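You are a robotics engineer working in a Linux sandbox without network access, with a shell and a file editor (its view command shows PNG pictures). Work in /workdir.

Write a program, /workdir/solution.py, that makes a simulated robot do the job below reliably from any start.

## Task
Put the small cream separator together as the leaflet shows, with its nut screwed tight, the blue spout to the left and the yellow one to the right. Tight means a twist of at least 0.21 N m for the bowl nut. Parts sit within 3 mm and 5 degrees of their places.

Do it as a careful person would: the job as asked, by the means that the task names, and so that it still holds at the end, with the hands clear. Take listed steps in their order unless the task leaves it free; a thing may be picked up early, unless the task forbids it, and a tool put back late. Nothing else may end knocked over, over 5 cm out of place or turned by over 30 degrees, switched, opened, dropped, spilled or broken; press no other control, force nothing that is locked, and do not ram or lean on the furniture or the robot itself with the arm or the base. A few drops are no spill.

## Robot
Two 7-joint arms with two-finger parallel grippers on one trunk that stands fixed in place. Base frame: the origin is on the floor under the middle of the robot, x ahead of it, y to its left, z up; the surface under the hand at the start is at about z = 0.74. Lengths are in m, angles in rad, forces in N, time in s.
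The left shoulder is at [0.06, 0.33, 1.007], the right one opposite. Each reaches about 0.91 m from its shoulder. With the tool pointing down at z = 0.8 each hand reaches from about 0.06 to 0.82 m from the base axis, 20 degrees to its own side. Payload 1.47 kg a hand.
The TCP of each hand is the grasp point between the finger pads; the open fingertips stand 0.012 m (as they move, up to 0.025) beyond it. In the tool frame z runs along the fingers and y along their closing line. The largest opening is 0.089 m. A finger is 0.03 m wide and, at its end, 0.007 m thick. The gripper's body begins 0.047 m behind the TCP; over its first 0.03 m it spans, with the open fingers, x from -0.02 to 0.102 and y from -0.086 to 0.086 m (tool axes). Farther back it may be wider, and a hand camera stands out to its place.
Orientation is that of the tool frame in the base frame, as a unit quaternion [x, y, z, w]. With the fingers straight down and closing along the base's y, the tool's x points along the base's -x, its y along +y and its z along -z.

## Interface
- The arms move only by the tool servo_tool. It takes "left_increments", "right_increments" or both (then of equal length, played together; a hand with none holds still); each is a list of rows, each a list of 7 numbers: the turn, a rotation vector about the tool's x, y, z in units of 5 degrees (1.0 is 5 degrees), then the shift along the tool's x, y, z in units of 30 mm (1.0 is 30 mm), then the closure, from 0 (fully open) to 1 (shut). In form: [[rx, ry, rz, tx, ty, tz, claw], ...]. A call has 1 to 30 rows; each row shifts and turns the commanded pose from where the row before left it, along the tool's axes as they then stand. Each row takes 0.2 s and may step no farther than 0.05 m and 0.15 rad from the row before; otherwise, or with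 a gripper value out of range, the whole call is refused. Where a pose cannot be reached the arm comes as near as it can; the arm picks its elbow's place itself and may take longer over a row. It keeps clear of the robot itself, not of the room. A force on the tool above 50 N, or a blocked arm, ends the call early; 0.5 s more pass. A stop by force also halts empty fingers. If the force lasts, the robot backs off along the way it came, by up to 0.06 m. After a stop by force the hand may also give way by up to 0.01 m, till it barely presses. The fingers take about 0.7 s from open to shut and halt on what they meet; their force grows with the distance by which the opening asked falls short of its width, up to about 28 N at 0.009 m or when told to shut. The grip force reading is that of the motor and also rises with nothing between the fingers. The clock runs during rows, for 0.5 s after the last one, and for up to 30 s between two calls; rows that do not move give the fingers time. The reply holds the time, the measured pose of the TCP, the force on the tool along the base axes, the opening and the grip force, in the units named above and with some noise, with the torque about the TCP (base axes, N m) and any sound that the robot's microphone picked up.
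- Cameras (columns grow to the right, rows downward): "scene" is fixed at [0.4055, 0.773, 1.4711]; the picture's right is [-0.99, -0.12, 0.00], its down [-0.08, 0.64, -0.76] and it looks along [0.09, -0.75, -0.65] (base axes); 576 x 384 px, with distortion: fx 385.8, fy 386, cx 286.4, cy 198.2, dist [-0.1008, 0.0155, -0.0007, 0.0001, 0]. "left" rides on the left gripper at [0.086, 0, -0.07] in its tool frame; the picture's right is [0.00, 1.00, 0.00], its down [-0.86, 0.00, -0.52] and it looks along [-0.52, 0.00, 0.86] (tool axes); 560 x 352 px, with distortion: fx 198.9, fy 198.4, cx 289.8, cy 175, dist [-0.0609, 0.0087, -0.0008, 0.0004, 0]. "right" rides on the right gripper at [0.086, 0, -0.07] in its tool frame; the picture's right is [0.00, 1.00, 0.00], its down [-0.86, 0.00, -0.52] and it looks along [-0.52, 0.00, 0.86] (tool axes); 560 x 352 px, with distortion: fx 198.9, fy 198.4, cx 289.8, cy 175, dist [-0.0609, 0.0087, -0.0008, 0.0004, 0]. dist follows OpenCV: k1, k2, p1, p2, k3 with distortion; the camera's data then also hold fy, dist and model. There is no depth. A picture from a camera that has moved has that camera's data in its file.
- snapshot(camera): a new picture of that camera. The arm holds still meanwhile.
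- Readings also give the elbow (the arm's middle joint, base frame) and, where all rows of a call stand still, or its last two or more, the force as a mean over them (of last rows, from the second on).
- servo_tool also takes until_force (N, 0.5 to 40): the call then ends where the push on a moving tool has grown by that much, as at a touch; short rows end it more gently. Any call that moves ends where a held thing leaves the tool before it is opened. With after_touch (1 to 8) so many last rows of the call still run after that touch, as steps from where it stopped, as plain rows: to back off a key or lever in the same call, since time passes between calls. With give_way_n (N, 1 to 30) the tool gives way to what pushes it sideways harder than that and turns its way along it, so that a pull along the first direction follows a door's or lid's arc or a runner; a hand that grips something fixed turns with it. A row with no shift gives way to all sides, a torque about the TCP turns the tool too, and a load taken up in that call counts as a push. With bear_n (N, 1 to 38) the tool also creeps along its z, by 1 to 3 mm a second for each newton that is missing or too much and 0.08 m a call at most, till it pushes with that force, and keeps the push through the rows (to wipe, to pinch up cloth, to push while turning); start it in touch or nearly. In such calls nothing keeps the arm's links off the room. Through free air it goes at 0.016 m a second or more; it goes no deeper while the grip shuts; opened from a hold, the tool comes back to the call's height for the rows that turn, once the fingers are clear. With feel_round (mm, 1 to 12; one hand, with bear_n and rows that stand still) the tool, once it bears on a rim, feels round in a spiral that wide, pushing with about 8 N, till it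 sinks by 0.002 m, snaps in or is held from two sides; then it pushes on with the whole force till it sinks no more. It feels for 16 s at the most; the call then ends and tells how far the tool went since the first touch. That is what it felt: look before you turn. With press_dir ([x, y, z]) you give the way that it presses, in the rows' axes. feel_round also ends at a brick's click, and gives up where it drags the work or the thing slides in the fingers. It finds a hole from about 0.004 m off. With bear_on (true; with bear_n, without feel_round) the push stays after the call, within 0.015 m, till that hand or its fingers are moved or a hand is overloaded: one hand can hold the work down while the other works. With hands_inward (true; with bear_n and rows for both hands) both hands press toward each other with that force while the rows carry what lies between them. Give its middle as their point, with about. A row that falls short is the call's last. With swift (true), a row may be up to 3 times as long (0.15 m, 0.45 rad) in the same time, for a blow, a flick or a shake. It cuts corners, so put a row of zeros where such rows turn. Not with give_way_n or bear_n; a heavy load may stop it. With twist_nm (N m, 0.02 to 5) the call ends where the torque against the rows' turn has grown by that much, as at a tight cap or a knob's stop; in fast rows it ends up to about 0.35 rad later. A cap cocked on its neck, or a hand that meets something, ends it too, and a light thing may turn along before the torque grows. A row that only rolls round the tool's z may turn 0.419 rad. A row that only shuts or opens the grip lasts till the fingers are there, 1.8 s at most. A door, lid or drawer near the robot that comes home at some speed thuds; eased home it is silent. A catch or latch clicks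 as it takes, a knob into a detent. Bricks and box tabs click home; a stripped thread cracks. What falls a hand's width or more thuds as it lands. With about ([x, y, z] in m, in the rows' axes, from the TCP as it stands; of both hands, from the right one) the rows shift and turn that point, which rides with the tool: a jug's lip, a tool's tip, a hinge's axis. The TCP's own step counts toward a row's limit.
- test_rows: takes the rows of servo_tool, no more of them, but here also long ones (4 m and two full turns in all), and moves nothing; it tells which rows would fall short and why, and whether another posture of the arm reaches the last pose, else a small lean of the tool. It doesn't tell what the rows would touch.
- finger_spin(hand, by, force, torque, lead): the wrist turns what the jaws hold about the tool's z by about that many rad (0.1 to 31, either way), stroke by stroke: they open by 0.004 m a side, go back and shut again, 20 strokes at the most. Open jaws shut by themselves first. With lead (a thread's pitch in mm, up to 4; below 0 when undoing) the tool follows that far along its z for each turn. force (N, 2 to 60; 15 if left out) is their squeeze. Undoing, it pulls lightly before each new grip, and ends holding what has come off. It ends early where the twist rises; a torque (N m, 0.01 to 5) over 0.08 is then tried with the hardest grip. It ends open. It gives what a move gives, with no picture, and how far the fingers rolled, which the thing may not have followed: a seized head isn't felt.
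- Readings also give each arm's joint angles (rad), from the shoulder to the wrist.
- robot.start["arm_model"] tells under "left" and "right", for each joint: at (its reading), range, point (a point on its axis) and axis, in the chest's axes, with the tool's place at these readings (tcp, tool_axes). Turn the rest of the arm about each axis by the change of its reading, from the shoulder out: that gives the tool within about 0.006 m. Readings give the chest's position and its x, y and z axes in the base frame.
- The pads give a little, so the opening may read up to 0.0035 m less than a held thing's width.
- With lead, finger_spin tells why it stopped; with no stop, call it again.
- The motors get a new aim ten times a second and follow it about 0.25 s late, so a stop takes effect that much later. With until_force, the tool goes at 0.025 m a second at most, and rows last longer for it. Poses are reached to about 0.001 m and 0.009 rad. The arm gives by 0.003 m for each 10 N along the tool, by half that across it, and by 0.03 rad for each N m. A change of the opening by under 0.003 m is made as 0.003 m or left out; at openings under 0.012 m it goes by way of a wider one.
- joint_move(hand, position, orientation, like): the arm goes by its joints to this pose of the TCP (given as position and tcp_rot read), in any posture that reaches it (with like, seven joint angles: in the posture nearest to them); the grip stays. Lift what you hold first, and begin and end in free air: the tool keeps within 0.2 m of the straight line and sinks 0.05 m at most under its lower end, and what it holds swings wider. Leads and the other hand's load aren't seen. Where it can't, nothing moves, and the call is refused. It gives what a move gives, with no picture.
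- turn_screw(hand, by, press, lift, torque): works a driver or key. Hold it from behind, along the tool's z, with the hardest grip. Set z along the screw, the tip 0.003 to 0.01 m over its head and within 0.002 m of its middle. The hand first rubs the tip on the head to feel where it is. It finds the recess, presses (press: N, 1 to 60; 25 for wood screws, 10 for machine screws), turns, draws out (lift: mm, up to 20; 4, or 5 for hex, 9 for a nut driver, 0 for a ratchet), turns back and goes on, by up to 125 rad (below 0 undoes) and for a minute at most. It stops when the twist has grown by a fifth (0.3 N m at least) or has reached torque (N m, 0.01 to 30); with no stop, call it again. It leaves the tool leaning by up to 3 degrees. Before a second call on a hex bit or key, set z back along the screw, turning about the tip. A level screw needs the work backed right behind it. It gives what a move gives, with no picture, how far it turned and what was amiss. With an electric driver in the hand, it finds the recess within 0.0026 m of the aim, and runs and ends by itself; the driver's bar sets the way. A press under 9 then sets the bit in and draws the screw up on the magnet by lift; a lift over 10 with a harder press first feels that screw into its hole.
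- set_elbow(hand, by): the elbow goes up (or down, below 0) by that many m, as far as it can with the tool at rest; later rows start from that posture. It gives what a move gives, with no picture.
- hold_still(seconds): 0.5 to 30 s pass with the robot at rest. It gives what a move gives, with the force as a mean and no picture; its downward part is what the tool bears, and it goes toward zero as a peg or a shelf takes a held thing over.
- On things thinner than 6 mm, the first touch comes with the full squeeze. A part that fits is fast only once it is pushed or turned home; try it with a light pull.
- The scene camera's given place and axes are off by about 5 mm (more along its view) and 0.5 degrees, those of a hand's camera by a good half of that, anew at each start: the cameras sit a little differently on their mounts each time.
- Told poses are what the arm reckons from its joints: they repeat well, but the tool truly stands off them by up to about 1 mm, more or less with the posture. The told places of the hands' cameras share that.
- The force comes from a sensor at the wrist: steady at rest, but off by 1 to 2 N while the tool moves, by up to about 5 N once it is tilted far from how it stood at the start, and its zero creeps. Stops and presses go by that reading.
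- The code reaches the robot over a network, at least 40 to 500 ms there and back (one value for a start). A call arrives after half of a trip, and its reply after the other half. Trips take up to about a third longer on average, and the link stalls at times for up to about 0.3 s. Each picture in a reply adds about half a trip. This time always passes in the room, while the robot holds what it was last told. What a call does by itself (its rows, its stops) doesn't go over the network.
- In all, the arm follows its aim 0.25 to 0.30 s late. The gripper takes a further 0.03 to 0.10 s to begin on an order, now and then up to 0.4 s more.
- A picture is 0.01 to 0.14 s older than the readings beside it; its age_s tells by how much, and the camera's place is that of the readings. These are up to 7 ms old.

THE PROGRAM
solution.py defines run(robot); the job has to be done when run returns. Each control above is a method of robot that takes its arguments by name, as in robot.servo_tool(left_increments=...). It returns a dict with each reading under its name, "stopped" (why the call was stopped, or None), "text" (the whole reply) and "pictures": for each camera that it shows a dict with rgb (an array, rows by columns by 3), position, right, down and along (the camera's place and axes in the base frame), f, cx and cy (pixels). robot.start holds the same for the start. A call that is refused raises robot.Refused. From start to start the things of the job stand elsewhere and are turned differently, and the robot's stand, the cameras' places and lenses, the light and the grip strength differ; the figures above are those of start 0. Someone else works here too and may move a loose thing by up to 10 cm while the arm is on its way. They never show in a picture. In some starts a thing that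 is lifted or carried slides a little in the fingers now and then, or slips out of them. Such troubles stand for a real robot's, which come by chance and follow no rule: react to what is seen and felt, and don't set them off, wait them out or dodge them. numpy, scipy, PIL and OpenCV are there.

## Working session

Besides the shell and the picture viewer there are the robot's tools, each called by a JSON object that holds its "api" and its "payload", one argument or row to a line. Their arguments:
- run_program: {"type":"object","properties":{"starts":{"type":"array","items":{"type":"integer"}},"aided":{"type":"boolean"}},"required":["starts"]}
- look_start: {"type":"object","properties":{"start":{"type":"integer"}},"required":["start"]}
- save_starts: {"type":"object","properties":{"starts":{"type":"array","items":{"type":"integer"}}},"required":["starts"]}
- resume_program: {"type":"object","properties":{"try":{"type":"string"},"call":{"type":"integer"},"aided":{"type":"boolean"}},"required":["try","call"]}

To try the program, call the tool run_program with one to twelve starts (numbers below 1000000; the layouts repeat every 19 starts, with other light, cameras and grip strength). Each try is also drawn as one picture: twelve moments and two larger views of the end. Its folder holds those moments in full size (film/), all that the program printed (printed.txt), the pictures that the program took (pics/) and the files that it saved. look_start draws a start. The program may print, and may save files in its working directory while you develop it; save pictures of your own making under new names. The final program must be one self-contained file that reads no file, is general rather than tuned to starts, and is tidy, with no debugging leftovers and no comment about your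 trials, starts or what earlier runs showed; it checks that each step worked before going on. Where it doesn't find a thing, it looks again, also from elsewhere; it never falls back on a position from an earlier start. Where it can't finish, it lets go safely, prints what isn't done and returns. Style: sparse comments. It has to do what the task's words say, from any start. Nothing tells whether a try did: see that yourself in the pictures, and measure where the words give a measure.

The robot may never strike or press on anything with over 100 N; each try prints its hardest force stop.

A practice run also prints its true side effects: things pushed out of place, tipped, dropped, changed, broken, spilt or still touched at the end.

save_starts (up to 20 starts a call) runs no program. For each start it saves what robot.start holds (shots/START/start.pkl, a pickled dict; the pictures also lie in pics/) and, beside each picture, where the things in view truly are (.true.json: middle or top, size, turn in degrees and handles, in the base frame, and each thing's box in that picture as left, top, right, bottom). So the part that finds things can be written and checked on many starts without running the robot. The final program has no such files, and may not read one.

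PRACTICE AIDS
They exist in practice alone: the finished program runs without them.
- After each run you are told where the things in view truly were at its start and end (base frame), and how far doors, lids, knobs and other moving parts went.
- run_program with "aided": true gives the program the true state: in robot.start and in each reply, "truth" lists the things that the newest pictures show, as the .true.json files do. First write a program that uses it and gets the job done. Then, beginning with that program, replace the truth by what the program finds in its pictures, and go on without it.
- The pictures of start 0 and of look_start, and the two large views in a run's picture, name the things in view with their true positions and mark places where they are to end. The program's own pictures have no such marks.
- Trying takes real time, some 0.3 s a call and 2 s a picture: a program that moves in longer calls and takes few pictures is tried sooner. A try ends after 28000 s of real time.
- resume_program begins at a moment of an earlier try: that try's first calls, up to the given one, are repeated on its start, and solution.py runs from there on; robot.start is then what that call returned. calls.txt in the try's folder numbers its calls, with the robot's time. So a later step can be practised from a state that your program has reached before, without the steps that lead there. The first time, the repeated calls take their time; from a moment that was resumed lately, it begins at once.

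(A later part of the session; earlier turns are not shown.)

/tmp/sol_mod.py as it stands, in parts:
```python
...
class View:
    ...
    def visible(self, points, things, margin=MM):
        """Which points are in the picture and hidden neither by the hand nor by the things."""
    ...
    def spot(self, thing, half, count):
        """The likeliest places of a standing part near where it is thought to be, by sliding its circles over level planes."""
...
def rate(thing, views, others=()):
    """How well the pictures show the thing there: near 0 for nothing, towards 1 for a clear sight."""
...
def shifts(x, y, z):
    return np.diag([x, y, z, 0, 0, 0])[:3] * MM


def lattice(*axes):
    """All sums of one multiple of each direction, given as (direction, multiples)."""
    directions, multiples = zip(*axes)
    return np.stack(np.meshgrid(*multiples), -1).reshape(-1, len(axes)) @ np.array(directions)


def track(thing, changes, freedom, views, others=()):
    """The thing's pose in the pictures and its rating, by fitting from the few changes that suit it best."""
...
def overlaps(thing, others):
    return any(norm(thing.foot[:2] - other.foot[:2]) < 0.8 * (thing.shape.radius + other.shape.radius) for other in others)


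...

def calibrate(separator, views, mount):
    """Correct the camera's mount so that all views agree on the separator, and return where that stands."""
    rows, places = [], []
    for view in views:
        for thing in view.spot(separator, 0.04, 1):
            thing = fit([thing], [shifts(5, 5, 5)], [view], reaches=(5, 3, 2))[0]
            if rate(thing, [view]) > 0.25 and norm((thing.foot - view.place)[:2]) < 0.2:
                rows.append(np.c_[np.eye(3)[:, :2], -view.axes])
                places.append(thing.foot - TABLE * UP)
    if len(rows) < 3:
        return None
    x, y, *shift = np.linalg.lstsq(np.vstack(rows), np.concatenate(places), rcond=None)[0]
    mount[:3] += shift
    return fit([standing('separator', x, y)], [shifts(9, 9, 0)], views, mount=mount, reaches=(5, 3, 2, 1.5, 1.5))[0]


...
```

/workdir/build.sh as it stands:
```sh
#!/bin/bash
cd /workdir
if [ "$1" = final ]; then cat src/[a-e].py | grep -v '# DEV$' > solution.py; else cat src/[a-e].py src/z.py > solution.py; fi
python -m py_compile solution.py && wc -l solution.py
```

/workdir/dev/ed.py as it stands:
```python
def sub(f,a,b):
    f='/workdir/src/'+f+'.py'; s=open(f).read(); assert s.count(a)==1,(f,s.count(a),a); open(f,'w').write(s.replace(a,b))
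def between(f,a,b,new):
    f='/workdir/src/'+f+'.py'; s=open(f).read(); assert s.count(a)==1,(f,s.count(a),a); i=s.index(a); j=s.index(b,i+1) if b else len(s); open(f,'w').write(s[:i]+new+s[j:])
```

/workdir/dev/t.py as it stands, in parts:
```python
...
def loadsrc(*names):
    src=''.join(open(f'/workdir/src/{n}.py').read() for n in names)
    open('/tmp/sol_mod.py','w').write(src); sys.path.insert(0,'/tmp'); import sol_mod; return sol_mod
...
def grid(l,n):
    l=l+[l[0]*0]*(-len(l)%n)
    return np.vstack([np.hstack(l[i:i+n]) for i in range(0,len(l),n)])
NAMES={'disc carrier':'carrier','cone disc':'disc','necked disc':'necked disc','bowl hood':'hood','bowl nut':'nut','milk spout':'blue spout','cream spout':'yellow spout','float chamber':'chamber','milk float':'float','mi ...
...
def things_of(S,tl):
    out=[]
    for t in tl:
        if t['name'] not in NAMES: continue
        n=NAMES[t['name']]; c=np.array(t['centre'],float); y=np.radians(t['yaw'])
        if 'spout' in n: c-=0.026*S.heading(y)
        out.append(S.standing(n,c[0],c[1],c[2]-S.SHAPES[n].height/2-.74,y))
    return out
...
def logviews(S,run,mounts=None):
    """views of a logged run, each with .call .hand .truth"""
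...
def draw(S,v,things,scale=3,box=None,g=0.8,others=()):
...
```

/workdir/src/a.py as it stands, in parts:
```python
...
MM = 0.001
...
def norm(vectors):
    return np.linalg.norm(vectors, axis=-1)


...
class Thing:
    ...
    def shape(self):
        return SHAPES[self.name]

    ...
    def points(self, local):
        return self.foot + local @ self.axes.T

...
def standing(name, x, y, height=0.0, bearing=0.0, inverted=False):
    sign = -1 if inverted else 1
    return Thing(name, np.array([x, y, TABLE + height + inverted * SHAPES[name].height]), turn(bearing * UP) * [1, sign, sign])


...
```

```bash
cd /workdir; ls runs | tail -8 | tr '\n' ' '; for s in 5 6 7 8 9 10; do echo "=== $s $(grep -m1 calibrated runs/029_start$s/notes.txt | cut -c19-34)"; grep -E "DROP|LANDED" runs/029_start$s/notes.txt | sed 's/LANDED [a-z ]*/ -> /' | cut -d' ' -f2- | cut -c1-110 | paste - - ; done
```

```text
028_start3 028_start4 029_start10 029_start5 029_start6 029_start7 029_start8 029_start9 === 5  [0.5801 0.0498 
DROP carrier [579.6 49.6 975.3]	 -> ([0.541, 0.054, 0.869], 63) found []
DROP necked disc [579.1 49.5 969.6]	 -> ([0.577, 0.049, 0.882], 23) found [('[574.6 49.4 842.2]', 1)]
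=== 6  [0.6298 0.0998 
DROP carrier [631.3 99.6 965.8]	 -> ([0.67, 0.109, 0.87], 47) found []
DROP necked disc [701.2 296.3 914.2]	 -> ([0.7, 0.297, 0.783], 0) found [('[699.6 296.9 767.5]', 0)]
=== 7  [0.4302 -0.0000
DROP carrier [388.6 88.5 975.2]	 -> ([0.36, 0.138, 0.77], 18) found []
DROP necked disc [430.6 -0.4 961.6]	 -> ([0.434, 0.001, 0.847], 0) found [('[434.3 0.9 830.8]', 0)]
DROP hood [430.4 -0.8 998.1]	 -> ([0.431, -0.001, 0.866], 4) found [('[431.9 -3.5 835.2]', 4)]
DROP nut [409.5 61.6 954.3]	 -> ([0.396, 0.116, 0.755], 90) found []
DROP blue spout [534.5 -113.3 956.5]	 -> ([0.539, -0.115, 0.754], 0) found [('[553.6 -93.1 740.0]', 0)]
DROP yellow spout [388.2 -83.6 970.3]	 -> ([0.294, -0.511, 0.014], 0) found []
=== 8  [0.5297 0.0496 
DROP carrier [558.5 64.8 975.3]	 -> ([0.745, 0.248, 0.775], 41) found []
DROP necked disc [693.0 220.5 913.0]	 -> ([0.694, 0.219, 0.783], 0) found [('[694.2 218.4 767.5]', 0)]
DROP hood [515.6 81.7 998.9]	 -> ([0.504, 0.201, 0.771], 0) found [('[503.7 200.7 740.0]', 0)]
DROP nut [391.4 176.6 843.4]	 -> ([0.393, 0.179, 0.746], 0) found [('[393.8 179.1 740.0]', 0)]
DROP blue spout [604.0 -84.2 845.9]	 -> ([0.641, -0.09, 0.754], 0) found [('[665.8 -95.8 740.0]', 0)]
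DROP yellow spout [398.5 -161.4 957.7]	 -> ([0.396, -0.134, 0.754], 0) found [('[407.5 -111.3 740.0]', 0)]
DROP chamber [511.2 -51.3 973.4]	 -> ([0.502, -0.092, 0.763], 0) found [('[501.9 -92.2 740.0]', 0)]
DROP float [413.1 62.3 918.3]	 -> ([0.415, 0.062, 0.753], 0) found [('[415.2 61.5 740.0]', 0)]
DROP tank [470.9 70.7 1036.9]	 -> ([0.126, 0.277, 0.032], 0) found []
=== 9  [0.5802 0.0001 
DROP carrier [581.6 1.0 967.9]	 -> ([0.581, 0.0, 0.855], 0) found [('[579.8 0.5 829.0]', 2)]
DROP necked disc [580.2 0.7 960.6]	 -> ([0.58, -0.001, 0.851], 0) found [('[580.3 -0.2 835.6]', 1)]
DROP hood [403.2 291.3 944.6]	 -> ([0.428, 0.274, 0.771], 0) found [('[428.1 274.6 740.0]', 0)]
DROP nut [445.1 449.0 898.6]	 -> ([0.444, 0.45, 0.746], 0) found [('[443.0 450.4 740.0]', 0)]
DROP blue spout [543.4 29.5 964.6]	 -> ([0.578, 0.031, 0.877], 7) found [('[580.0 6.8 859.5]', 6)]
DROP yellow spout [542.0 -65.9 971.7]	 -> ([0.453, -0.123, 0.754], 180) found [('[426.2 -120.8 768.0]', 180)]
DROP chamber [506.1 -329.3 973.6]	 -> ([0.496, -0.381, 0.763], 0) found [('[495.6 -380.6 740.0]', 0)]
DROP float [579.2 -0.7 999.9]	 -> ([0.581, -0.001, 0.931], 0) found [('[581.4 -0.7 919.5]', 1)]
DROP tank [688.8 -431.0 947.3]	 -> ([0.712, -0.387, 0.772], 0) found [('[712.7 -385.2 740.0]', 0)]
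=== 10  [0.5308 0.0492 
DROP carrier [396.2 64.8 863.7]	 -> ([0.392, 0.066, 0.763], 0) found [('[392.6 67.1 740.0]', 0)]
DROP necked disc [529.7 48.6 960.6]	 -> ([0.53, 0.049, 0.851], 0) found [('[530.2 49.3 835.4]', 0)]
DROP hood [448.6 269.2 1000.3]	 -> ([0.445, 0.304, 0.771], 0) found [('[445.9 303.9 740.0]', 0)]
DROP nut [368.5 317.0 899.0]	 -> ([0.367, 0.316, 0.746], 0) found [('[367.5 315.8 740.0]', 0)]
DROP blue spout [599.3 5.7 957.3]	 -> ([0.631, -0.03, 0.754], 0) found [('[657.2 -24.4 740.0]', 0)]
DROP yellow spout [424.7 -81.2 901.6]	 -> ([0.463, -0.086, 0.754], 0) found [('[488.9 -82.0 740.0]', 0)]
DROP chamber [473.3 -187.3 974.4]	 -> ([0.451, -0.243, 0.763], 0) found [('[450.9 -244.9 740.0]', 0)]
DROP float [347.0 -26.8 917.8]	 -> ([0.345, -0.026, 0.753], 0) found [('[344.6 -26.8 740.0]', 0)]
DROP tank [471.6 71.2 1038.5]	 -> ([-0.017, -0.508, 0.044], 45) found []
```

```bash
cd /workdir; rm -rf src_bak4; cp -r src src_bak4; ./build.sh final; grep -n "note(\|keep(\|DEV\|TRUTH\|traceback" solution.py; python -m pyflakes solution.py 2>/dev/null
```

```text
1325 solution.py
```

{"api": "run_program", "payload": {
  "starts": [62,63,64,65,66,67,68,69,70,71,72,73]
}}

```text
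start 62: the program ran to its end; ended at 802 s after 388 calls; force stops 0; side effects: none; picture: runs/030_start62/film.png
truly, at the start (base frame, m): disc carrier middle [0.441, 0.278, 0.763], turned 132.0 degrees; cone disc middle [0.538, 0.346, 0.776], turned -88.0 degrees; cone disc middle [0.54, 0.261, 0.776], turned -88.0 degrees; cone disc middle [0.543, 0.176, 0.776], turned -88.0 degrees; cone disc middle [0.623, 0.349, 0.776], turned -88.0 degrees; cone disc middle [0.625, 0.264, 0.776], turned -88.0 degrees; necked disc middle [0.628, 0.179, 0.783], turned -88.0 degrees; bowl hood middle [0.732, 0.264, 0.771], turned -50.0 degrees; milk spout middle [0.651, -0.146, 0.754], turned -109.0 degrees; cream spout middle [0.457, -0.04, 0.754], turned 116.0 degrees; float chamber middle [0.438, -0.275, 0.763], turned 113.0 degrees; milk float middle [0.709, 0.122, 0.753], turned 30.0 degrees; milk tank middle [0.651, -0.33, 0.772], turned -77.0 degrees; bowl nut middle [0.603, 0.447, 0.746], turned 79.0 degrees; drying board middle [0.583, 0.262, 0.764], turned -88.0 degrees
truly, at the end (base frame, m): milk spout middle [0.58, 0.076, 0.87], turned 90.0 degrees; cream spout middle [0.58, 0.024, 0.892], turned -90.0 degrees; float chamber middle [0.58, 0.05, 0.923], turned 123.0 degrees; milk float middle [0.58, 0.05, 0.931], turned 18.0 degrees; milk tank middle [0.58, 0.051, 0.968], turned -87.0 degrees
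truly, parts that move: small separator crank turns from 0 (shut) to 360 (open) degrees: 0 at the start, 0 to 0 on the way, 0 at the end

start 63: the program ran to its end; ended at 1016 s after 423 calls; force stops 0; side effects: none; picture: runs/030_start63/film.png
truly, at the start (base frame, m): disc carrier middle [0.529, 0.32, 0.763], turned -171.0 degrees; cone disc middle [0.642, 0.478, 0.776], turned -98.0 degrees; cone disc middle [0.629, 0.394, 0.776], turned -98.0 degrees; cone disc middle [0.617, 0.309, 0.776], turned -98.0 degrees; cone disc middle [0.726, 0.465, 0.776], turned -98.0 degrees; cone disc middle [0.713, 0.381, 0.776], turned -98.0 degrees; necked disc middle [0.701, 0.297, 0.783], turned -98.0 degrees; bowl hood middle [0.459, 0.454, 0.771], turned -155.0 degrees; milk spout middle [0.719, -0.113, 0.754], turned -58.0 degrees; cream spout middle [0.532, -0.042, 0.754], turned -155.0 degrees; float chamber middle [0.481, -0.198, 0.763], turned 92.0 degrees; milk float middle [0.725, 0.031, 0.753], turned 11.0 degrees; milk tank middle [0.71, -0.3, 0.772], turned -167.0 degrees; bowl nut middle [0.49, 0.211, 0.746], turned -37.0 degrees
truly, at the end (base frame, m): milk spout middle [0.63, 0.126, 0.87], turned 91.0 degrees; cream spout middle [0.63, 0.074, 0.892], turned -90.0 degrees; float chamber middle [0.63, 0.1, 0.923], turned 102.0 degrees; milk float middle [0.632, 0.099, 0.931], turned 3.0 degrees; milk tank middle [0.631, 0.1, 0.968], turned -157.0 degrees
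truly, parts that move: small separator crank turns from 0 (shut) to 360 (open) degrees: 0 at the start, 0 to 0 on the way, 0 at the end

start 64: the program ran to its end; ended at 816 s after 413 calls; force stops 0; side effects: none; picture: runs/030_start64/film.png
truly, at the start (base frame, m): disc carrier middle [0.333, 0.206, 0.763], turned -173.0 degrees; cone disc middle [0.47, 0.312, 0.776], turned -87.0 degrees; cone disc middle [0.474, 0.227, 0.776], turned -87.0 degrees; cone disc middle [0.477, 0.142, 0.776], turned -87.0 degrees; cone disc middle [0.555, 0.316, 0.776], turned -87.0 degrees; cone disc middle [0.558, 0.231, 0.776], turned -87.0 degrees; necked disc middle [0.562, 0.146, 0.783], turned -87.0 degrees; bowl hood middle [0.302, 0.033, 0.771], turned 51.0 degrees; milk spout middle [0.567, -0.096, 0.754], turned -120.0 degrees; cream spout middle [0.327, -0.159, 0.754], turned 80.0 degrees; float chamber middle [0.396, -0.362, 0.763], turned 14.0 degrees; milk float middle [0.331, 0.352, 0.753], turned -142.0 degrees; milk tank middle [0.652, -0.301, 0.772], turned 171.0 degrees; bowl nut middle [0.392, 0.122, 0.746], turned -32.0 degrees; small separator crank middle [0.515, 0.0, 0.771], turned to 0.0 degrees (shut 0.0, open 360.0); drying board middle [0.516, 0.229, 0.764], turned -87.0 degrees
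truly, at the end (base frame, m): milk spout middle [0.43, 0.026, 0.87], turned 89.0 degrees; cream spout middle [0.43, -0.026, 0.892], turned -89.0 degrees; float chamber middle [0.429, 0.0, 0.923], turned 44.0 degrees; milk float middle [0.43, 0.0, 0.931], turned -161.0 degrees; milk tank middle [0.429, 0.0, 0.968], turned 169.0 degrees
truly, parts that move: small separator crank turns from 0 (shut) to 360 (open) degrees: 0 at the start, 0 to 0 on the way, 0 at the end

start 65: the program ran to its end; ended at 861 s after 419 calls; force stops 0; side effects: none; picture: runs/030_start65/film.png
truly, at the start (base frame, m): disc carrier middle [0.671, 0.123, 0.763], turned 152.0 degrees; cone disc middle [0.61, 0.391, 0.776], turned -90.0 degrees; cone disc middle [0.61, 0.306, 0.776], turned -90.0 degrees; cone disc middle [0.609, 0.221, 0.776], turned -90.0 degrees; cone disc middle [0.695, 0.391, 0.776], turned -90.0 degrees; cone disc middle [0.695, 0.306, 0.776], turned -90.0 degrees; necked disc middle [0.694, 0.221, 0.783], turned -90.0 degrees; bowl hood middle [0.386, 0.364, 0.771], turned -138.0 degrees; milk spout middle [0.648, -0.091, 0.754], turned 172.0 degrees; cream spout middle [0.412, -0.121, 0.754], turned -109.0 degrees; float chamber middle [0.447, -0.384, 0.763], turned 41.0 degrees; milk float middle [0.413, 0.062, 0.753], turned 62.0 degrees; milk tank middle [0.709, -0.328, 0.772], turned -163.0 degrees; bowl nut middle [0.392, 0.177, 0.746], turned -149.0 degrees; small separator crank middle [0.615, 0.05, 0.771], turned to 0.0 degrees (shut 0.0, open 360.0)
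truly, at the end (base frame, m): milk spout middle [0.53, 0.076, 0.87], turned 90.0 degrees; cream spout middle [0.529, 0.024, 0.892], turned -90.0 degrees; float chamber middle [0.53, 0.05, 0.923], turned 71.0 degrees; milk float middle [0.53, 0.048, 0.931], turned 34.0 degrees; milk tank middle [0.53, 0.049, 0.968], turned -123.0 degrees
truly, parts that move: small separator crank turns from 0 (shut) to 360 (open) degrees: 0 at the start, 0 to 0 on the way, 0 at the end

start 66: the program ran to its end; ended at 1056 s after 478 calls; force stops 0; side effects: none; picture: runs/030_start66/film.png
truly, at the start (base frame, m): disc carrier middle [0.404, 0.183, 0.763], turned -18.0 degrees; cone disc middle [0.583, 0.339, 0.776], turned -114.0 degrees; cone disc middle [0.548, 0.261, 0.776], turned -114.0 degrees; cone disc middle [0.513, 0.184, 0.776], turned -114.0 degrees; cone disc middle [0.66, 0.304, 0.776], turned -114.0 degrees; cone disc middle [0.625, 0.226, 0.776], turned -114.0 degrees; necked disc middle [0.59, 0.149, 0.783], turned -114.0 degrees; bowl hood middle [0.405, 0.291, 0.771], turned -119.0 degrees; milk spout middle [0.707, -0.138, 0.754], turned 129.0 degrees; cream spout middle [0.495, -0.209, 0.754], turned 36.0 degrees; float chamber middle [0.483, -0.43, 0.763], turned -39.0 degrees; milk float middle [0.465, 0.057, 0.753], turned -26.0 degrees; milk tank middle [0.72, -0.377, 0.772], turned -155.0 degrees; bowl nut middle [0.445, 0.449, 0.746], turned 97.0 degrees
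truly, at the end (base frame, m): bowl hood middle [0.58, 0.0, 0.863], turned -119.0 degrees; milk spout middle [0.579, 0.027, 0.87], turned 90.0 degrees; cream spout middle [0.579, -0.025, 0.892], turned -90.0 degrees; float chamber middle [0.58, 0.0, 0.923], turned -35.0 degrees; milk float middle [0.581, 0.001, 0.931], turned -28.0 degrees; milk tank middle [0.58, 0.0, 0.968], turned -134.0 degrees; bowl nut middle [0.58, 0.0, 0.9], turned 52.0 degrees
truly, parts that move: small separator crank turns from 0 (shut) to 360 (open) degrees: 0 at the start, 0 to 0 on the way, 0 at the end

start 67: the program ran to its end; ended at 808 s after 396 calls; force stops 0; side effects: none; picture: runs/030_start67/film.png
truly, at the start (base frame, m): disc carrier middle [0.396, 0.065, 0.763], turned 30.0 degrees; cone disc middle [0.607, 0.38, 0.776], turned -114.0 degrees; cone disc middle [0.572, 0.303, 0.776], turned -114.0 degrees; cone disc middle [0.537, 0.225, 0.776], turned -114.0 degrees; cone disc middle [0.685, 0.345, 0.776], turned -114.0 degrees; cone disc middle [0.65, 0.268, 0.776], turned -114.0 degrees; necked disc middle [0.615, 0.19, 0.783], turned -114.0 degrees; bowl hood middle [0.376, 0.456, 0.771], turned -91.0 degrees; milk spout middle [0.646, -0.059, 0.754], turned -66.0 degrees; cream spout middle [0.467, -0.082, 0.754], turned 180.0 degrees; float chamber middle [0.456, -0.255, 0.763], turned 64.0 degrees; milk float middle [0.346, -0.027, 0.753], turned -64.0 degrees; milk tank middle [0.715, -0.263, 0.772], turned 83.0 degrees; bowl nut middle [0.367, 0.317, 0.746], turned 4.0 degrees
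truly, at the end (base frame, m): milk spout middle [0.53, 0.077, 0.87], turned 90.0 degrees; cream spout middle [0.529, 0.024, 0.892], turned -90.0 degrees; float chamber middle [0.529, 0.049, 0.923], turned 74.0 degrees; milk float middle [0.528, 0.049, 0.931], turned -62.0 degrees; milk tank middle [0.529, 0.049, 0.968], turned 122.0 degrees
truly, parts that move: small separator crank turns from 0 (shut) to 360 (open) degrees: 0 at the start, 0 to 0 on the way, 0 at the end

start 68: the program ran to its end; ended at 902 s after 405 calls; force stops 0; side effects: none; picture: runs/030_start68/film.png
truly, at the start (base frame, m): disc carrier middle [0.548, -0.096, 0.763], turned 121.0 degrees; cone disc middle [0.675, 0.427, 0.776], turned -108.0 degrees; cone disc middle [0.649, 0.346, 0.776], turned -108.0 degrees; cone disc middle [0.622, 0.266, 0.776], turned -108.0 degrees; cone disc middle [0.756, 0.401, 0.776], turned -108.0 degrees; cone disc middle [0.729, 0.32, 0.776], turned -108.0 degrees; necked disc middle [0.703, 0.239, 0.783], turned -108.0 degrees; bowl hood middle [0.51, 0.141, 0.771], turned 152.0 degrees; milk spout middle [0.713, -0.106, 0.754], turned -8.0 degrees; cream spout middle [0.49, 0.013, 0.754], turned 3.0 degrees; float chamber middle [0.62, -0.269, 0.763], turned 87.0 degrees; milk float middle [0.496, 0.234, 0.753], turned 92.0 degrees; milk tank middle [0.795, -0.338, 0.772], turned 63.0 degrees; bowl nut middle [0.508, 0.382, 0.746], turned 98.0 degrees
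truly, at the end (base frame, m): milk spout middle [0.631, 0.076, 0.87], turned 90.0 degrees; cream spout middle [0.631, 0.024, 0.892], turned -90.0 degrees; float chamber middle [0.631, 0.05, 0.923], turned 107.0 degrees; milk float middle [0.63, 0.052, 0.931], turned 90.0 degrees; milk tank middle [0.631, 0.049, 0.968], turned 93.0 degrees
truly, parts that move: small separator crank turns from 0 (shut) to 360 (open) degrees: 0 at the start, 0 to 0 on the way, 0 at the end

start 69: the program ran to its end; ended at 817 s after 403 calls; force stops 0; side effects: none; picture: runs/030_start69/film.png
truly, at the start (base frame, m): disc carrier middle [0.47, 0.22, 0.763], turned 2.0 degrees; cone disc middle [0.563, 0.427, 0.776], turned -74.0 degrees; cone disc middle [0.586, 0.345, 0.776], turned -74.0 degrees; cone disc middle [0.61, 0.263, 0.776], turned -74.0 degrees; cone disc middle [0.644, 0.45, 0.776], turned -74.0 degrees; cone disc middle [0.668, 0.369, 0.776], turned -74.0 degrees; necked disc middle [0.691, 0.287, 0.783], turned -74.0 degrees; bowl hood middle [0.43, 0.415, 0.771], turned -70.0 degrees; milk spout middle [0.683, -0.035, 0.754], turned 80.0 degrees; cream spout middle [0.526, -0.097, 0.754], turned -87.0 degrees; float chamber middle [0.433, -0.287, 0.763], turned -3.0 degrees; milk float middle [0.392, 0.054, 0.753], turned 165.0 degrees; milk tank middle [0.565, -0.281, 0.772], turned 90.0 degrees; bowl nut middle [0.435, 0.572, 0.746], turned -19.0 degrees
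truly, at the end (base frame, m): milk spout middle [0.53, 0.127, 0.87], turned 90.0 degrees; cream spout middle [0.53, 0.075, 0.892], turned -90.0 degrees; float chamber middle [0.53, 0.101, 0.923], turned 28.0 degrees; milk float middle [0.53, 0.101, 0.931], turned 166.0 degrees; milk tank middle [0.531, 0.101, 0.968], turned 60.0 degrees
truly, parts that move: small separator crank turns from 0 (shut) to 360 (open) degrees: 0 at the start, 0 to 0 on the way, 0 at the end

start 70: the program ran to its end; ended at 826 s after 409 calls; force stops 0; side effects: none; picture: runs/030_start70/film.png
truly, at the start (base frame, m): disc carrier middle [0.701, 0.212, 0.763], turned 84.0 degrees; cone disc middle [0.652, 0.507, 0.776], turned -103.0 degrees; cone disc middle [0.633, 0.424, 0.776], turned -103.0 degrees; cone disc middle [0.614, 0.342, 0.776], turned -103.0 degrees; cone disc middle [0.735, 0.488, 0.776], turned -103.0 degrees; cone disc middle [0.716, 0.405, 0.776], turned -103.0 degrees; necked disc middle [0.696, 0.322, 0.783], turned -103.0 degrees; bowl hood middle [0.435, 0.463, 0.771], turned 84.0 degrees; milk spout middle [0.726, 0.084, 0.754], turned 88.0 degrees; cream spout middle [0.561, -0.007, 0.754], turned -172.0 degrees; float chamber middle [0.536, -0.23, 0.763], turned -7.0 degrees; milk float middle [0.435, 0.097, 0.753], turned -98.0 degrees; milk tank middle [0.728, -0.196, 0.772], turned -67.0 degrees; bowl nut middle [0.51, 0.248, 0.746], turned -70.0 degrees
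truly, at the end (base frame, m): milk spout middle [0.58, 0.176, 0.87], turned 90.0 degrees; cream spout middle [0.58, 0.124, 0.892], turned -90.0 degrees; float chamber middle [0.58, 0.15, 0.923], turned 24.0 degrees; milk float middle [0.579, 0.15, 0.931], turned -95.0 degrees; milk tank middle [0.58, 0.15, 0.968], turned -66.0 degrees
truly, parts that move: small separator crank turns from 0 (shut) to 360 (open) degrees: 0 at the start, 0 to 0 on the way, 0 at the end

start 71: the program ran to its end; ended at 850 s after 397 calls; force stops 0; side effects: none; picture: runs/030_start71/film.png
truly, at the start (base frame, m): disc carrier middle [0.366, 0.419, 0.763], turned -81.0 degrees; cone disc middle [0.467, 0.397, 0.776], turned -66.0 degrees; cone disc middle [0.502, 0.32, 0.776], turned -66.0 degrees; cone disc middle [0.537, 0.242, 0.776], turned -66.0 degrees; cone disc middle [0.544, 0.432, 0.776], turned -66.0 degrees; cone disc middle [0.579, 0.355, 0.776], turned -66.0 degrees; necked disc middle [0.614, 0.277, 0.783], turned -66.0 degrees; bowl hood middle [0.6, 0.556, 0.771], turned -119.0 degrees; milk spout middle [0.495, -0.054, 0.754], turned 79.0 degrees; cream spout middle [0.328, -0.094, 0.754], turned -70.0 degrees; float chamber middle [0.386, -0.302, 0.763], turned -79.0 degrees; milk float middle [0.376, 0.165, 0.753], turned -169.0 degrees; milk tank middle [0.644, -0.246, 0.772], turned -63.0 degrees; bowl nut middle [0.292, 0.166, 0.746], turned 8.0 degrees
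truly, at the end (base frame, m): bowl hood middle [0.481, 0.1, 0.863], turned -150.0 degrees; milk spout middle [0.48, 0.126, 0.87], turned 90.0 degrees; cream spout middle [0.481, 0.074, 0.892], turned -90.0 degrees; float chamber middle [0.481, 0.1, 0.923], turned -49.0 degrees; milk float middle [0.482, 0.102, 0.931], turned -168.0 degrees; milk tank middle [0.482, 0.1, 0.968], turned -35.0 degrees; bowl nut middle [0.48, 0.1, 0.9], turned -7.0 degrees
truly, parts that move: small separator crank turns from 0 (shut) to 360 (open) degrees: 0 at the start, 0 to 0 on the way, 0 at the end

start 72: the program ran to its end; ended at 972 s after 454 calls; force stops 0; side effects: none; picture: runs/030_start72/film.png
truly, at the start (base frame, m): disc carrier middle [0.513, 0.075, 0.763], turned -18.0 degrees; cone disc middle [0.687, 0.301, 0.776], turned -78.0 degrees; cone disc middle [0.705, 0.218, 0.776], turned -78.0 degrees; cone disc middle [0.723, 0.134, 0.776], turned -78.0 degrees; cone disc middle [0.77, 0.319, 0.776], turned -78.0 degrees; cone disc middle [0.788, 0.236, 0.776], turned -78.0 degrees; necked disc middle [0.806, 0.152, 0.783], turned -78.0 degrees; bowl hood middle [0.779, 0.027, 0.771], turned -108.0 degrees; milk spout middle [0.746, -0.215, 0.754], turned 22.0 degrees; cream spout middle [0.504, -0.253, 0.754], turned -175.0 degrees; float chamber middle [0.533, -0.425, 0.763], turned 144.0 degrees; milk float middle [0.516, -0.01, 0.753], turned -36.0 degrees; milk tank middle [0.712, -0.521, 0.772], turned 147.0 degrees; bowl nut middle [0.607, 0.123, 0.746], turned 160.0 degrees
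truly, at the end (base frame, m): bowl hood middle [0.631, -0.051, 0.863], turned -108.0 degrees; milk spout middle [0.63, -0.023, 0.87], turned 91.0 degrees; cream spout middle [0.629, -0.075, 0.892], turned -90.0 degrees; float chamber middle [0.63, -0.05, 0.923], turned 174.0 degrees; milk float middle [0.63, -0.05, 0.931], turned -55.0 degrees; milk tank middle [0.631, -0.05, 0.968], turned 157.0 degrees; bowl nut middle [0.63, -0.05, 0.9], turned 178.0 degrees
truly, parts that move: small separator crank turns from 0 (shut) to 360 (open) degrees: 0 at the start, 0 to 0 on the way, 0 at the end

start 73: the program ran to its end; ended at 899 s after 388 calls; force stops 0; side effects: none; picture: runs/030_start73/film.png
truly, at the start (base frame, m): disc carrier middle [0.378, 0.157, 0.763], turned -27.0 degrees; cone disc middle [0.56, 0.47, 0.776], turned -86.0 degrees; cone disc middle [0.567, 0.385, 0.776], turned -86.0 degrees; cone disc middle [0.573, 0.3, 0.776], turned -86.0 degrees; cone disc middle [0.645, 0.476, 0.776], turned -86.0 degrees; cone disc middle [0.651, 0.391, 0.776], turned -86.0 degrees; necked disc middle [0.658, 0.306, 0.783], turned -86.0 degrees; bowl hood middle [0.441, 0.425, 0.771], turned -61.0 degrees; milk spout middle [0.629, -0.107, 0.754], turned -105.0 degrees; cream spout middle [0.394, 0.016, 0.754], turned -72.0 degrees; float chamber middle [0.433, -0.259, 0.763], turned -11.0 degrees; milk float middle [0.482, -0.15, 0.753], turned -82.0 degrees; milk tank middle [0.666, -0.297, 0.772], turned -84.0 degrees; bowl nut middle [0.396, 0.29, 0.746], turned -30.0 degrees
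truly, at the end (base frame, m): milk spout middle [0.53, 0.126, 0.87], turned 89.0 degrees; cream spout middle [0.531, 0.074, 0.892], turned -90.0 degrees; float chamber middle [0.531, 0.1, 0.923], turned 19.0 degrees; milk float middle [0.53, 0.1, 0.931], turned -79.0 degrees; milk tank middle [0.53, 0.1, 0.968], turned -114.0 degrees
truly, parts that move: small separator crank turns from 0 (shut) to 360 (open) degrees: 0 at the start, 0 to 0 on the way, 0 at the end
```

View /workdir/runs/030_start66/film.png

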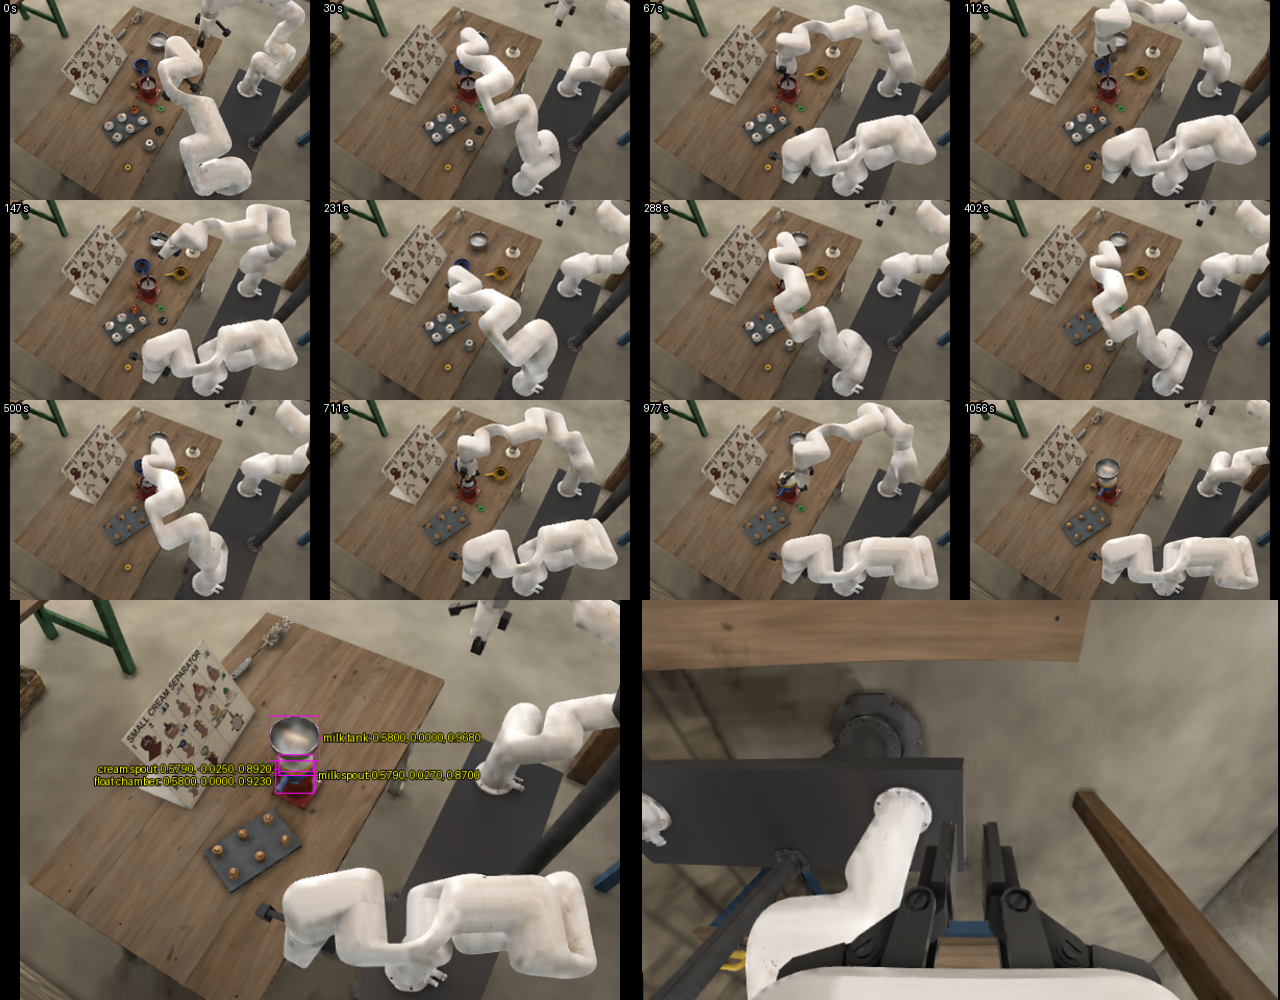

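```bash
cd /workdir; cp solution.py dev/final_030.py; ls runs/030_start66 runs/030_start66/pics | head -20; head -5 runs/030_start66/calls.txt; wc -c runs/030_start*/printed.txt | tail -13; du -sh runs; df -h /workdir | tail -1
```

```text
runs/030_start66:
calls.txt
film
film.png
pics
printed.txt
solution.py

runs/030_start66/pics:
000_left.json
000_left.png
000_right.json
000_right.png
000_scene.json
000_scene.png
009_left.json
009_left.png
013_left.json
013_left.png
017_left.json
1 1.6 s servo_tool
2 8.2 s servo_tool
3 9.8 s servo_tool
4 16.6 s servo_tool
5 20.1 s servo_tool
0 runs/030_start62/printed.txt
0 runs/030_start63/printed.txt
0 runs/030_start64/printed.txt
0 runs/030_start65/printed.txt
0 runs/030_start66/printed.txt
0 runs/030_start67/printed.txt
0 runs/030_start68/printed.txt
0 runs/030_start69/printed.txt
0 runs/030_start70/printed.txt
0 runs/030_start71/printed.txt
0 runs/030_start72/printed.txt
0 runs/030_start73/printed.txt
0 total
5.4G	runs
/dev/vda        252G  6.9G   75G   9% /
```

```bash
cd /workdir; cat > /tmp/v6.py <<'E'
from t import *
S=loadsrc('a','b')
ims=[]
for run,lo,hi,c in [('029_start7',98,120,[0.36,0.138,0.77]),('029_start8',100,123,[0.745,0.248,0.775]),('029_start7',290,335,[0.396,0.116,0.755]),('029_start6',100,125,[0.67,0.109,0.87])]:
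    V=[v for v in logviews(S,run) if lo<=v.call<=hi]; c=np.array(c)
    V=[v for v in V if v.visible(c[None],[])[0]]
    V.sort(key=lambda v:np.linalg.norm(v.place-c))
    print(run,[v.call for v in V])
    ims+=[draw(S,v,[],3,(c,100,80)) for v in V[:3]]
cv2.imwrite('/tmp/o.png',grid(ims,3))
E
cd dev && PYTHONPATH=. timeout 300 python /tmp/v6.py
```

```text
Traceback (most recent call last):
  File "/tmp/v6.py", line 1, in <module>
    from t import *
  File "/workdir/dev/t.py", line 3, in <module>
    import numpy as np, cv2
ModuleNotFoundError: No module named 'cv2'
```

View /tmp/o.png

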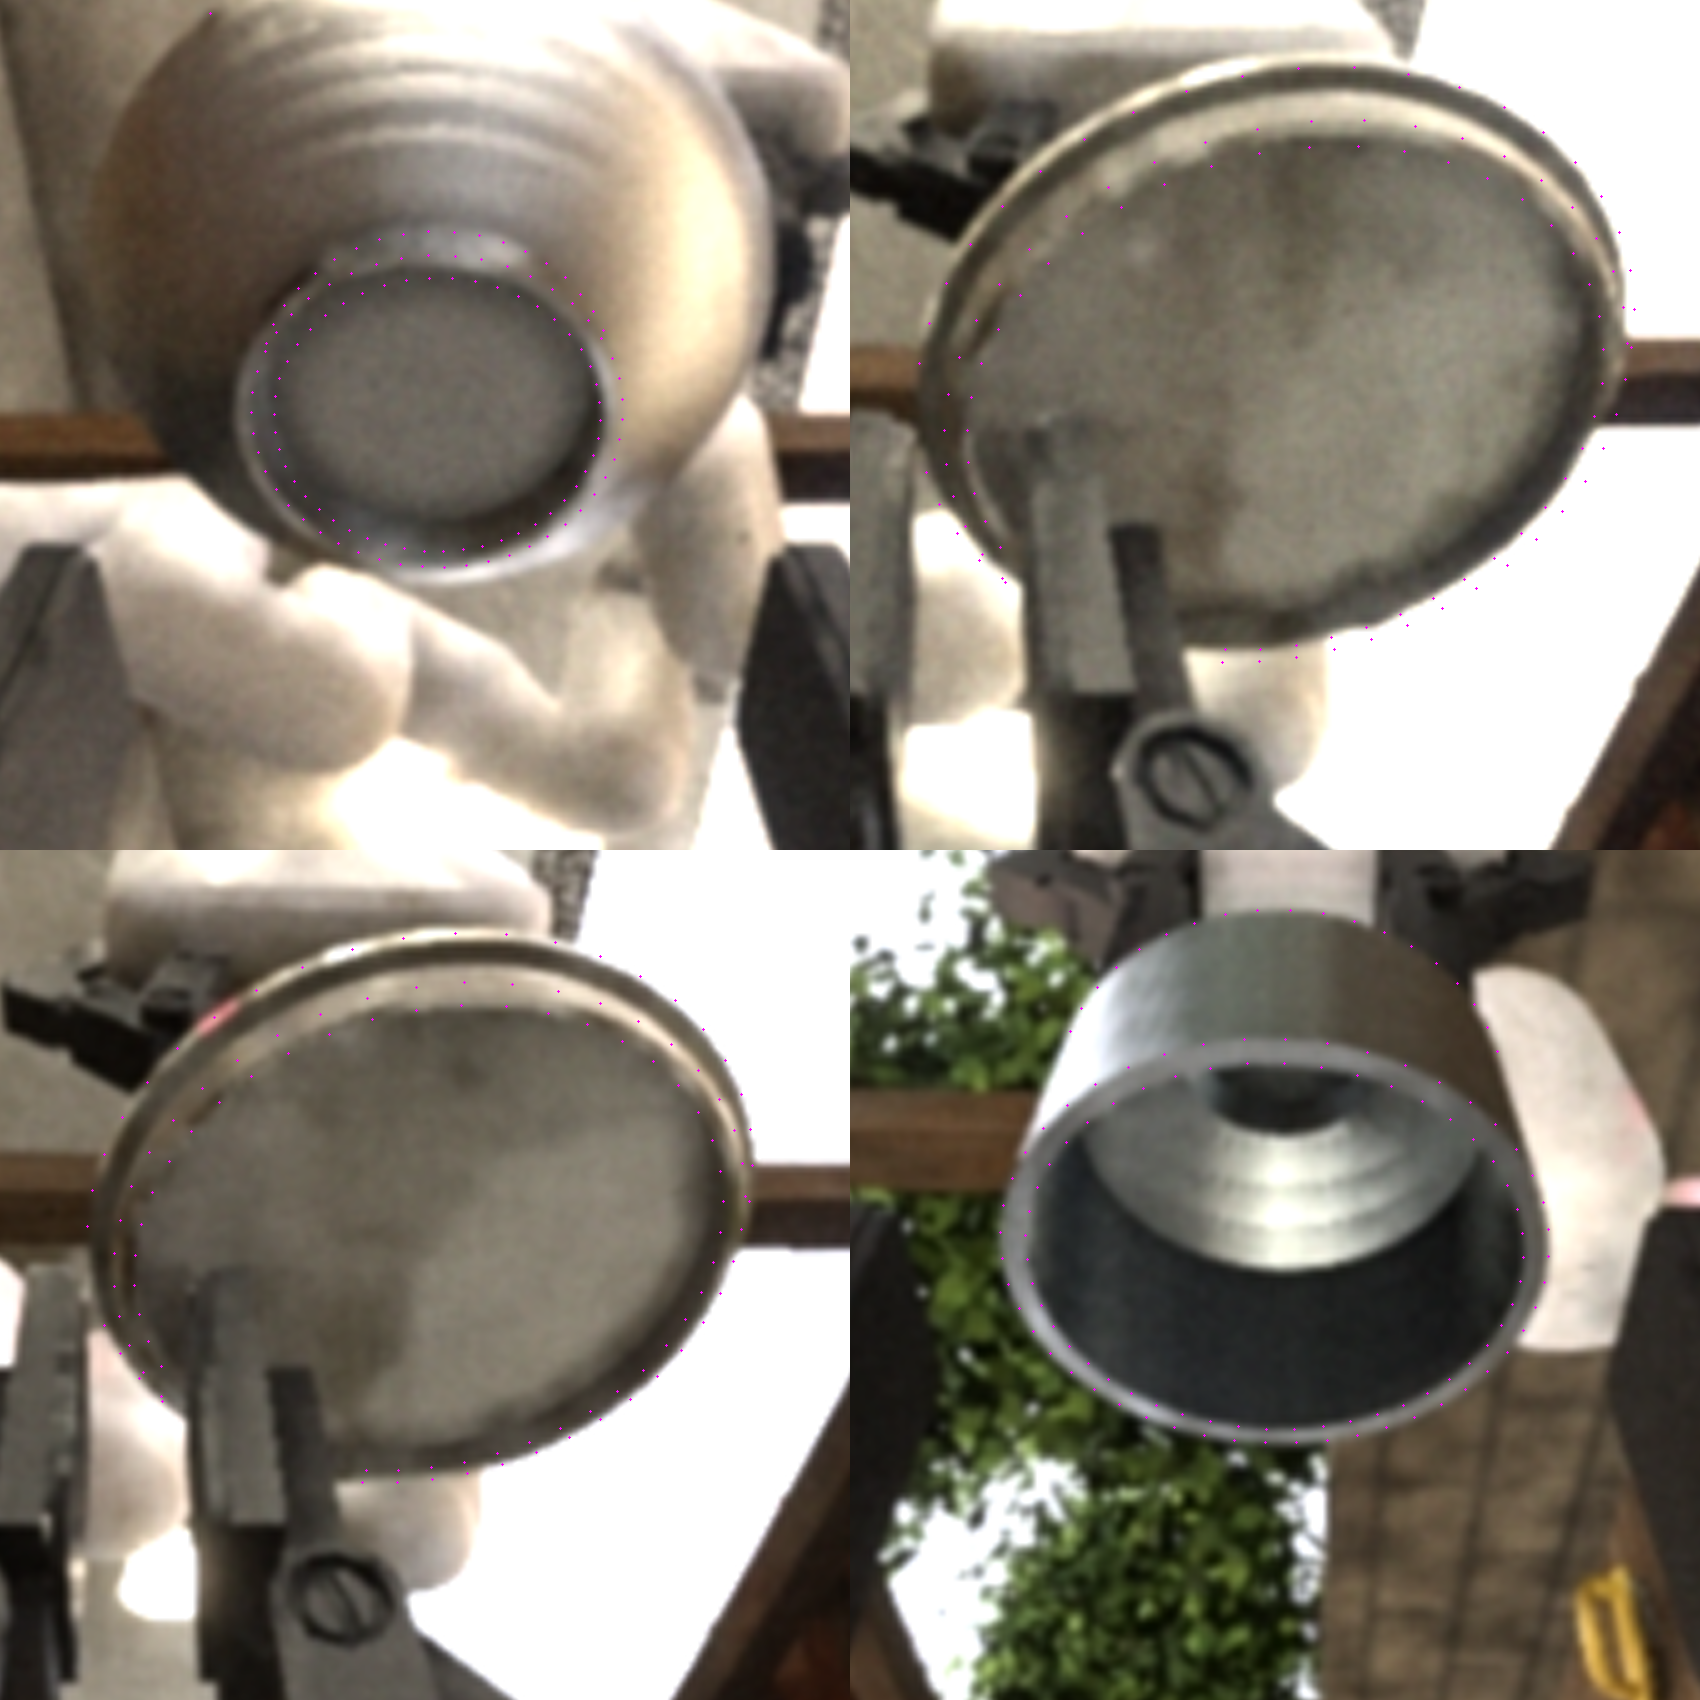

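```bash
cd /workdir; rm /tmp/o.png; cp /tmp/v6.py dev/v6.py; timeout 300 python dev/v6.py
```

```text
029_start7 [119, 116, 111, 108, 103]
029_start8 [103, 106, 119, 122, 100, 114]
029_start7 [312, 309, 290, 331, 334, 304, 326, 296, 323, 318, 301, 293, 315]
029_start6 [102, 124, 121, 108, 116, 105]
```

View /tmp/o.png

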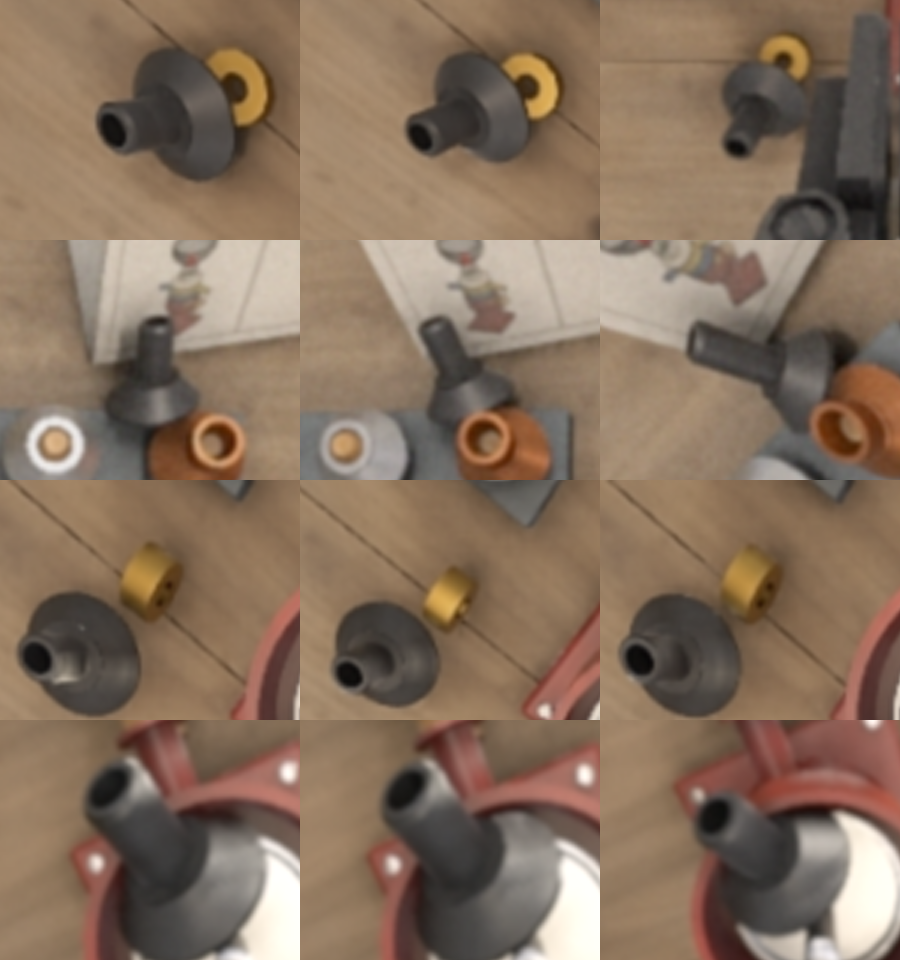

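```bash
cd /workdir; python - <<'E'
import sys; sys.path.insert(0,'dev')
from ed import *
sub('b',"def calibrate(separator, views, mount):",'''def propped(name, views, others):
    """The best sighting, as (rating, thing), of a part that has come to rest on or against something."""
    x, y, z, roll, pitch, _ = np.eye(6)
    near, tilts = np.arange(-8, 9, 2) * MM, np.linspace(-0.4, 0.4, 5)
    changes = lattice((x, near), (y, near), (z, near[::2]), (roll, tilts), (pitch, tilts))
    guesses = [thing for view, height in product(views, (0.005, 0.02))
               for thing in view.spot(standing(name, *view.place[:2], height), 0.33, 3) if not overlaps(thing, others)]
    tried, found = [], []
    for guess in sorted(guesses, key=lambda thing: -rate(thing, views, others)):
        if len(tried) < 6 and all(norm(guess.foot - other.foot) > 0.012 for other in tried):
            tried.append(guess)
            found.append(track(guess, changes, [*shifts(3, 3, 3), 0.05 * roll, 0.05 * pitch], views, others)[::-1])
    return max(found, key=lambda pair: pair[0], default=(0, None))


def calibrate(separator, views, mount):''')
E
cat > dev/proptest.py <<'E'
from t import *
S=loadsrc('a','b')
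def case(run,lo,hi,name):
    V=[v for v in logviews(S,run) if lo<=v.call<=hi]
    tr={}
    for v in V:
        for t in v.truth or []:
            tr[(t['name'],) if t['name']!='cone disc' else (t['name'],round(t['centre'][0],2),round(t['centre'][1],2))]=t
    c=[l for l in open(glob.glob('/workdir/runs/'+run)[0]+'/notes.txt') if ' calibrated ' in l][0].split('[')[1].split()[:2]
    me=[t for t in tr.values() if NAMES.get(t['name'])==name]
    others=[S.standing('separator',*map(float,c))]+things_of(S,[t for t in tr.values() if NAMES.get(t['name'])!=name])
    t0=time.time(); r,th=S.propped(name,V,others)
    mid=th and th.points(np.array([0,0,th.shape.height/2]))
    print(run,name,len(V),'truth',[(t['centre'],t['tilt']) for t in me],'got %.2f'%r,mid,th and round(np.degrees(th.lean)),'%.0fs'%(time.time()-t0))
    return V,th,others
if __name__=='__main__':
    case('029_start7',75,90,'carrier'); case('029_start7',98,117,'carrier'); case('029_start8',98,120,'carrier'); case('029_start7',463-25,463-6,'yellow spout');case('029_start8',575,597,'tank')
E
timeout 550 python dev/proptest.py
```

```text
029_start7 carrier 5 truth [([0.36, 0.138, 0.77], 18)] got 0.43 [0.3594 0.1391 0.77  ] 18 9s
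029_start7 carrier 5 truth [([0.36, 0.138, 0.77], 18)] got 0.17 [0.2114 0.2509 0.8103] 8 7s
029_start8 carrier 6 truth [([0.745, 0.248, 0.775], 41)] got 0.07 [ 0.2595 -0.1707  0.745 ] 13 10s
029_start7 yellow spout 6 truth [([0.294, -0.511, 0.014], 0)] got 0.02 [ 0.4469 -0.1472  0.7765] 4 5s
029_start8 tank 6 truth [([0.126, 0.277, 0.032], 0)] got 0.24 [0.881  0.1937 0.804 ] 3 6s
```

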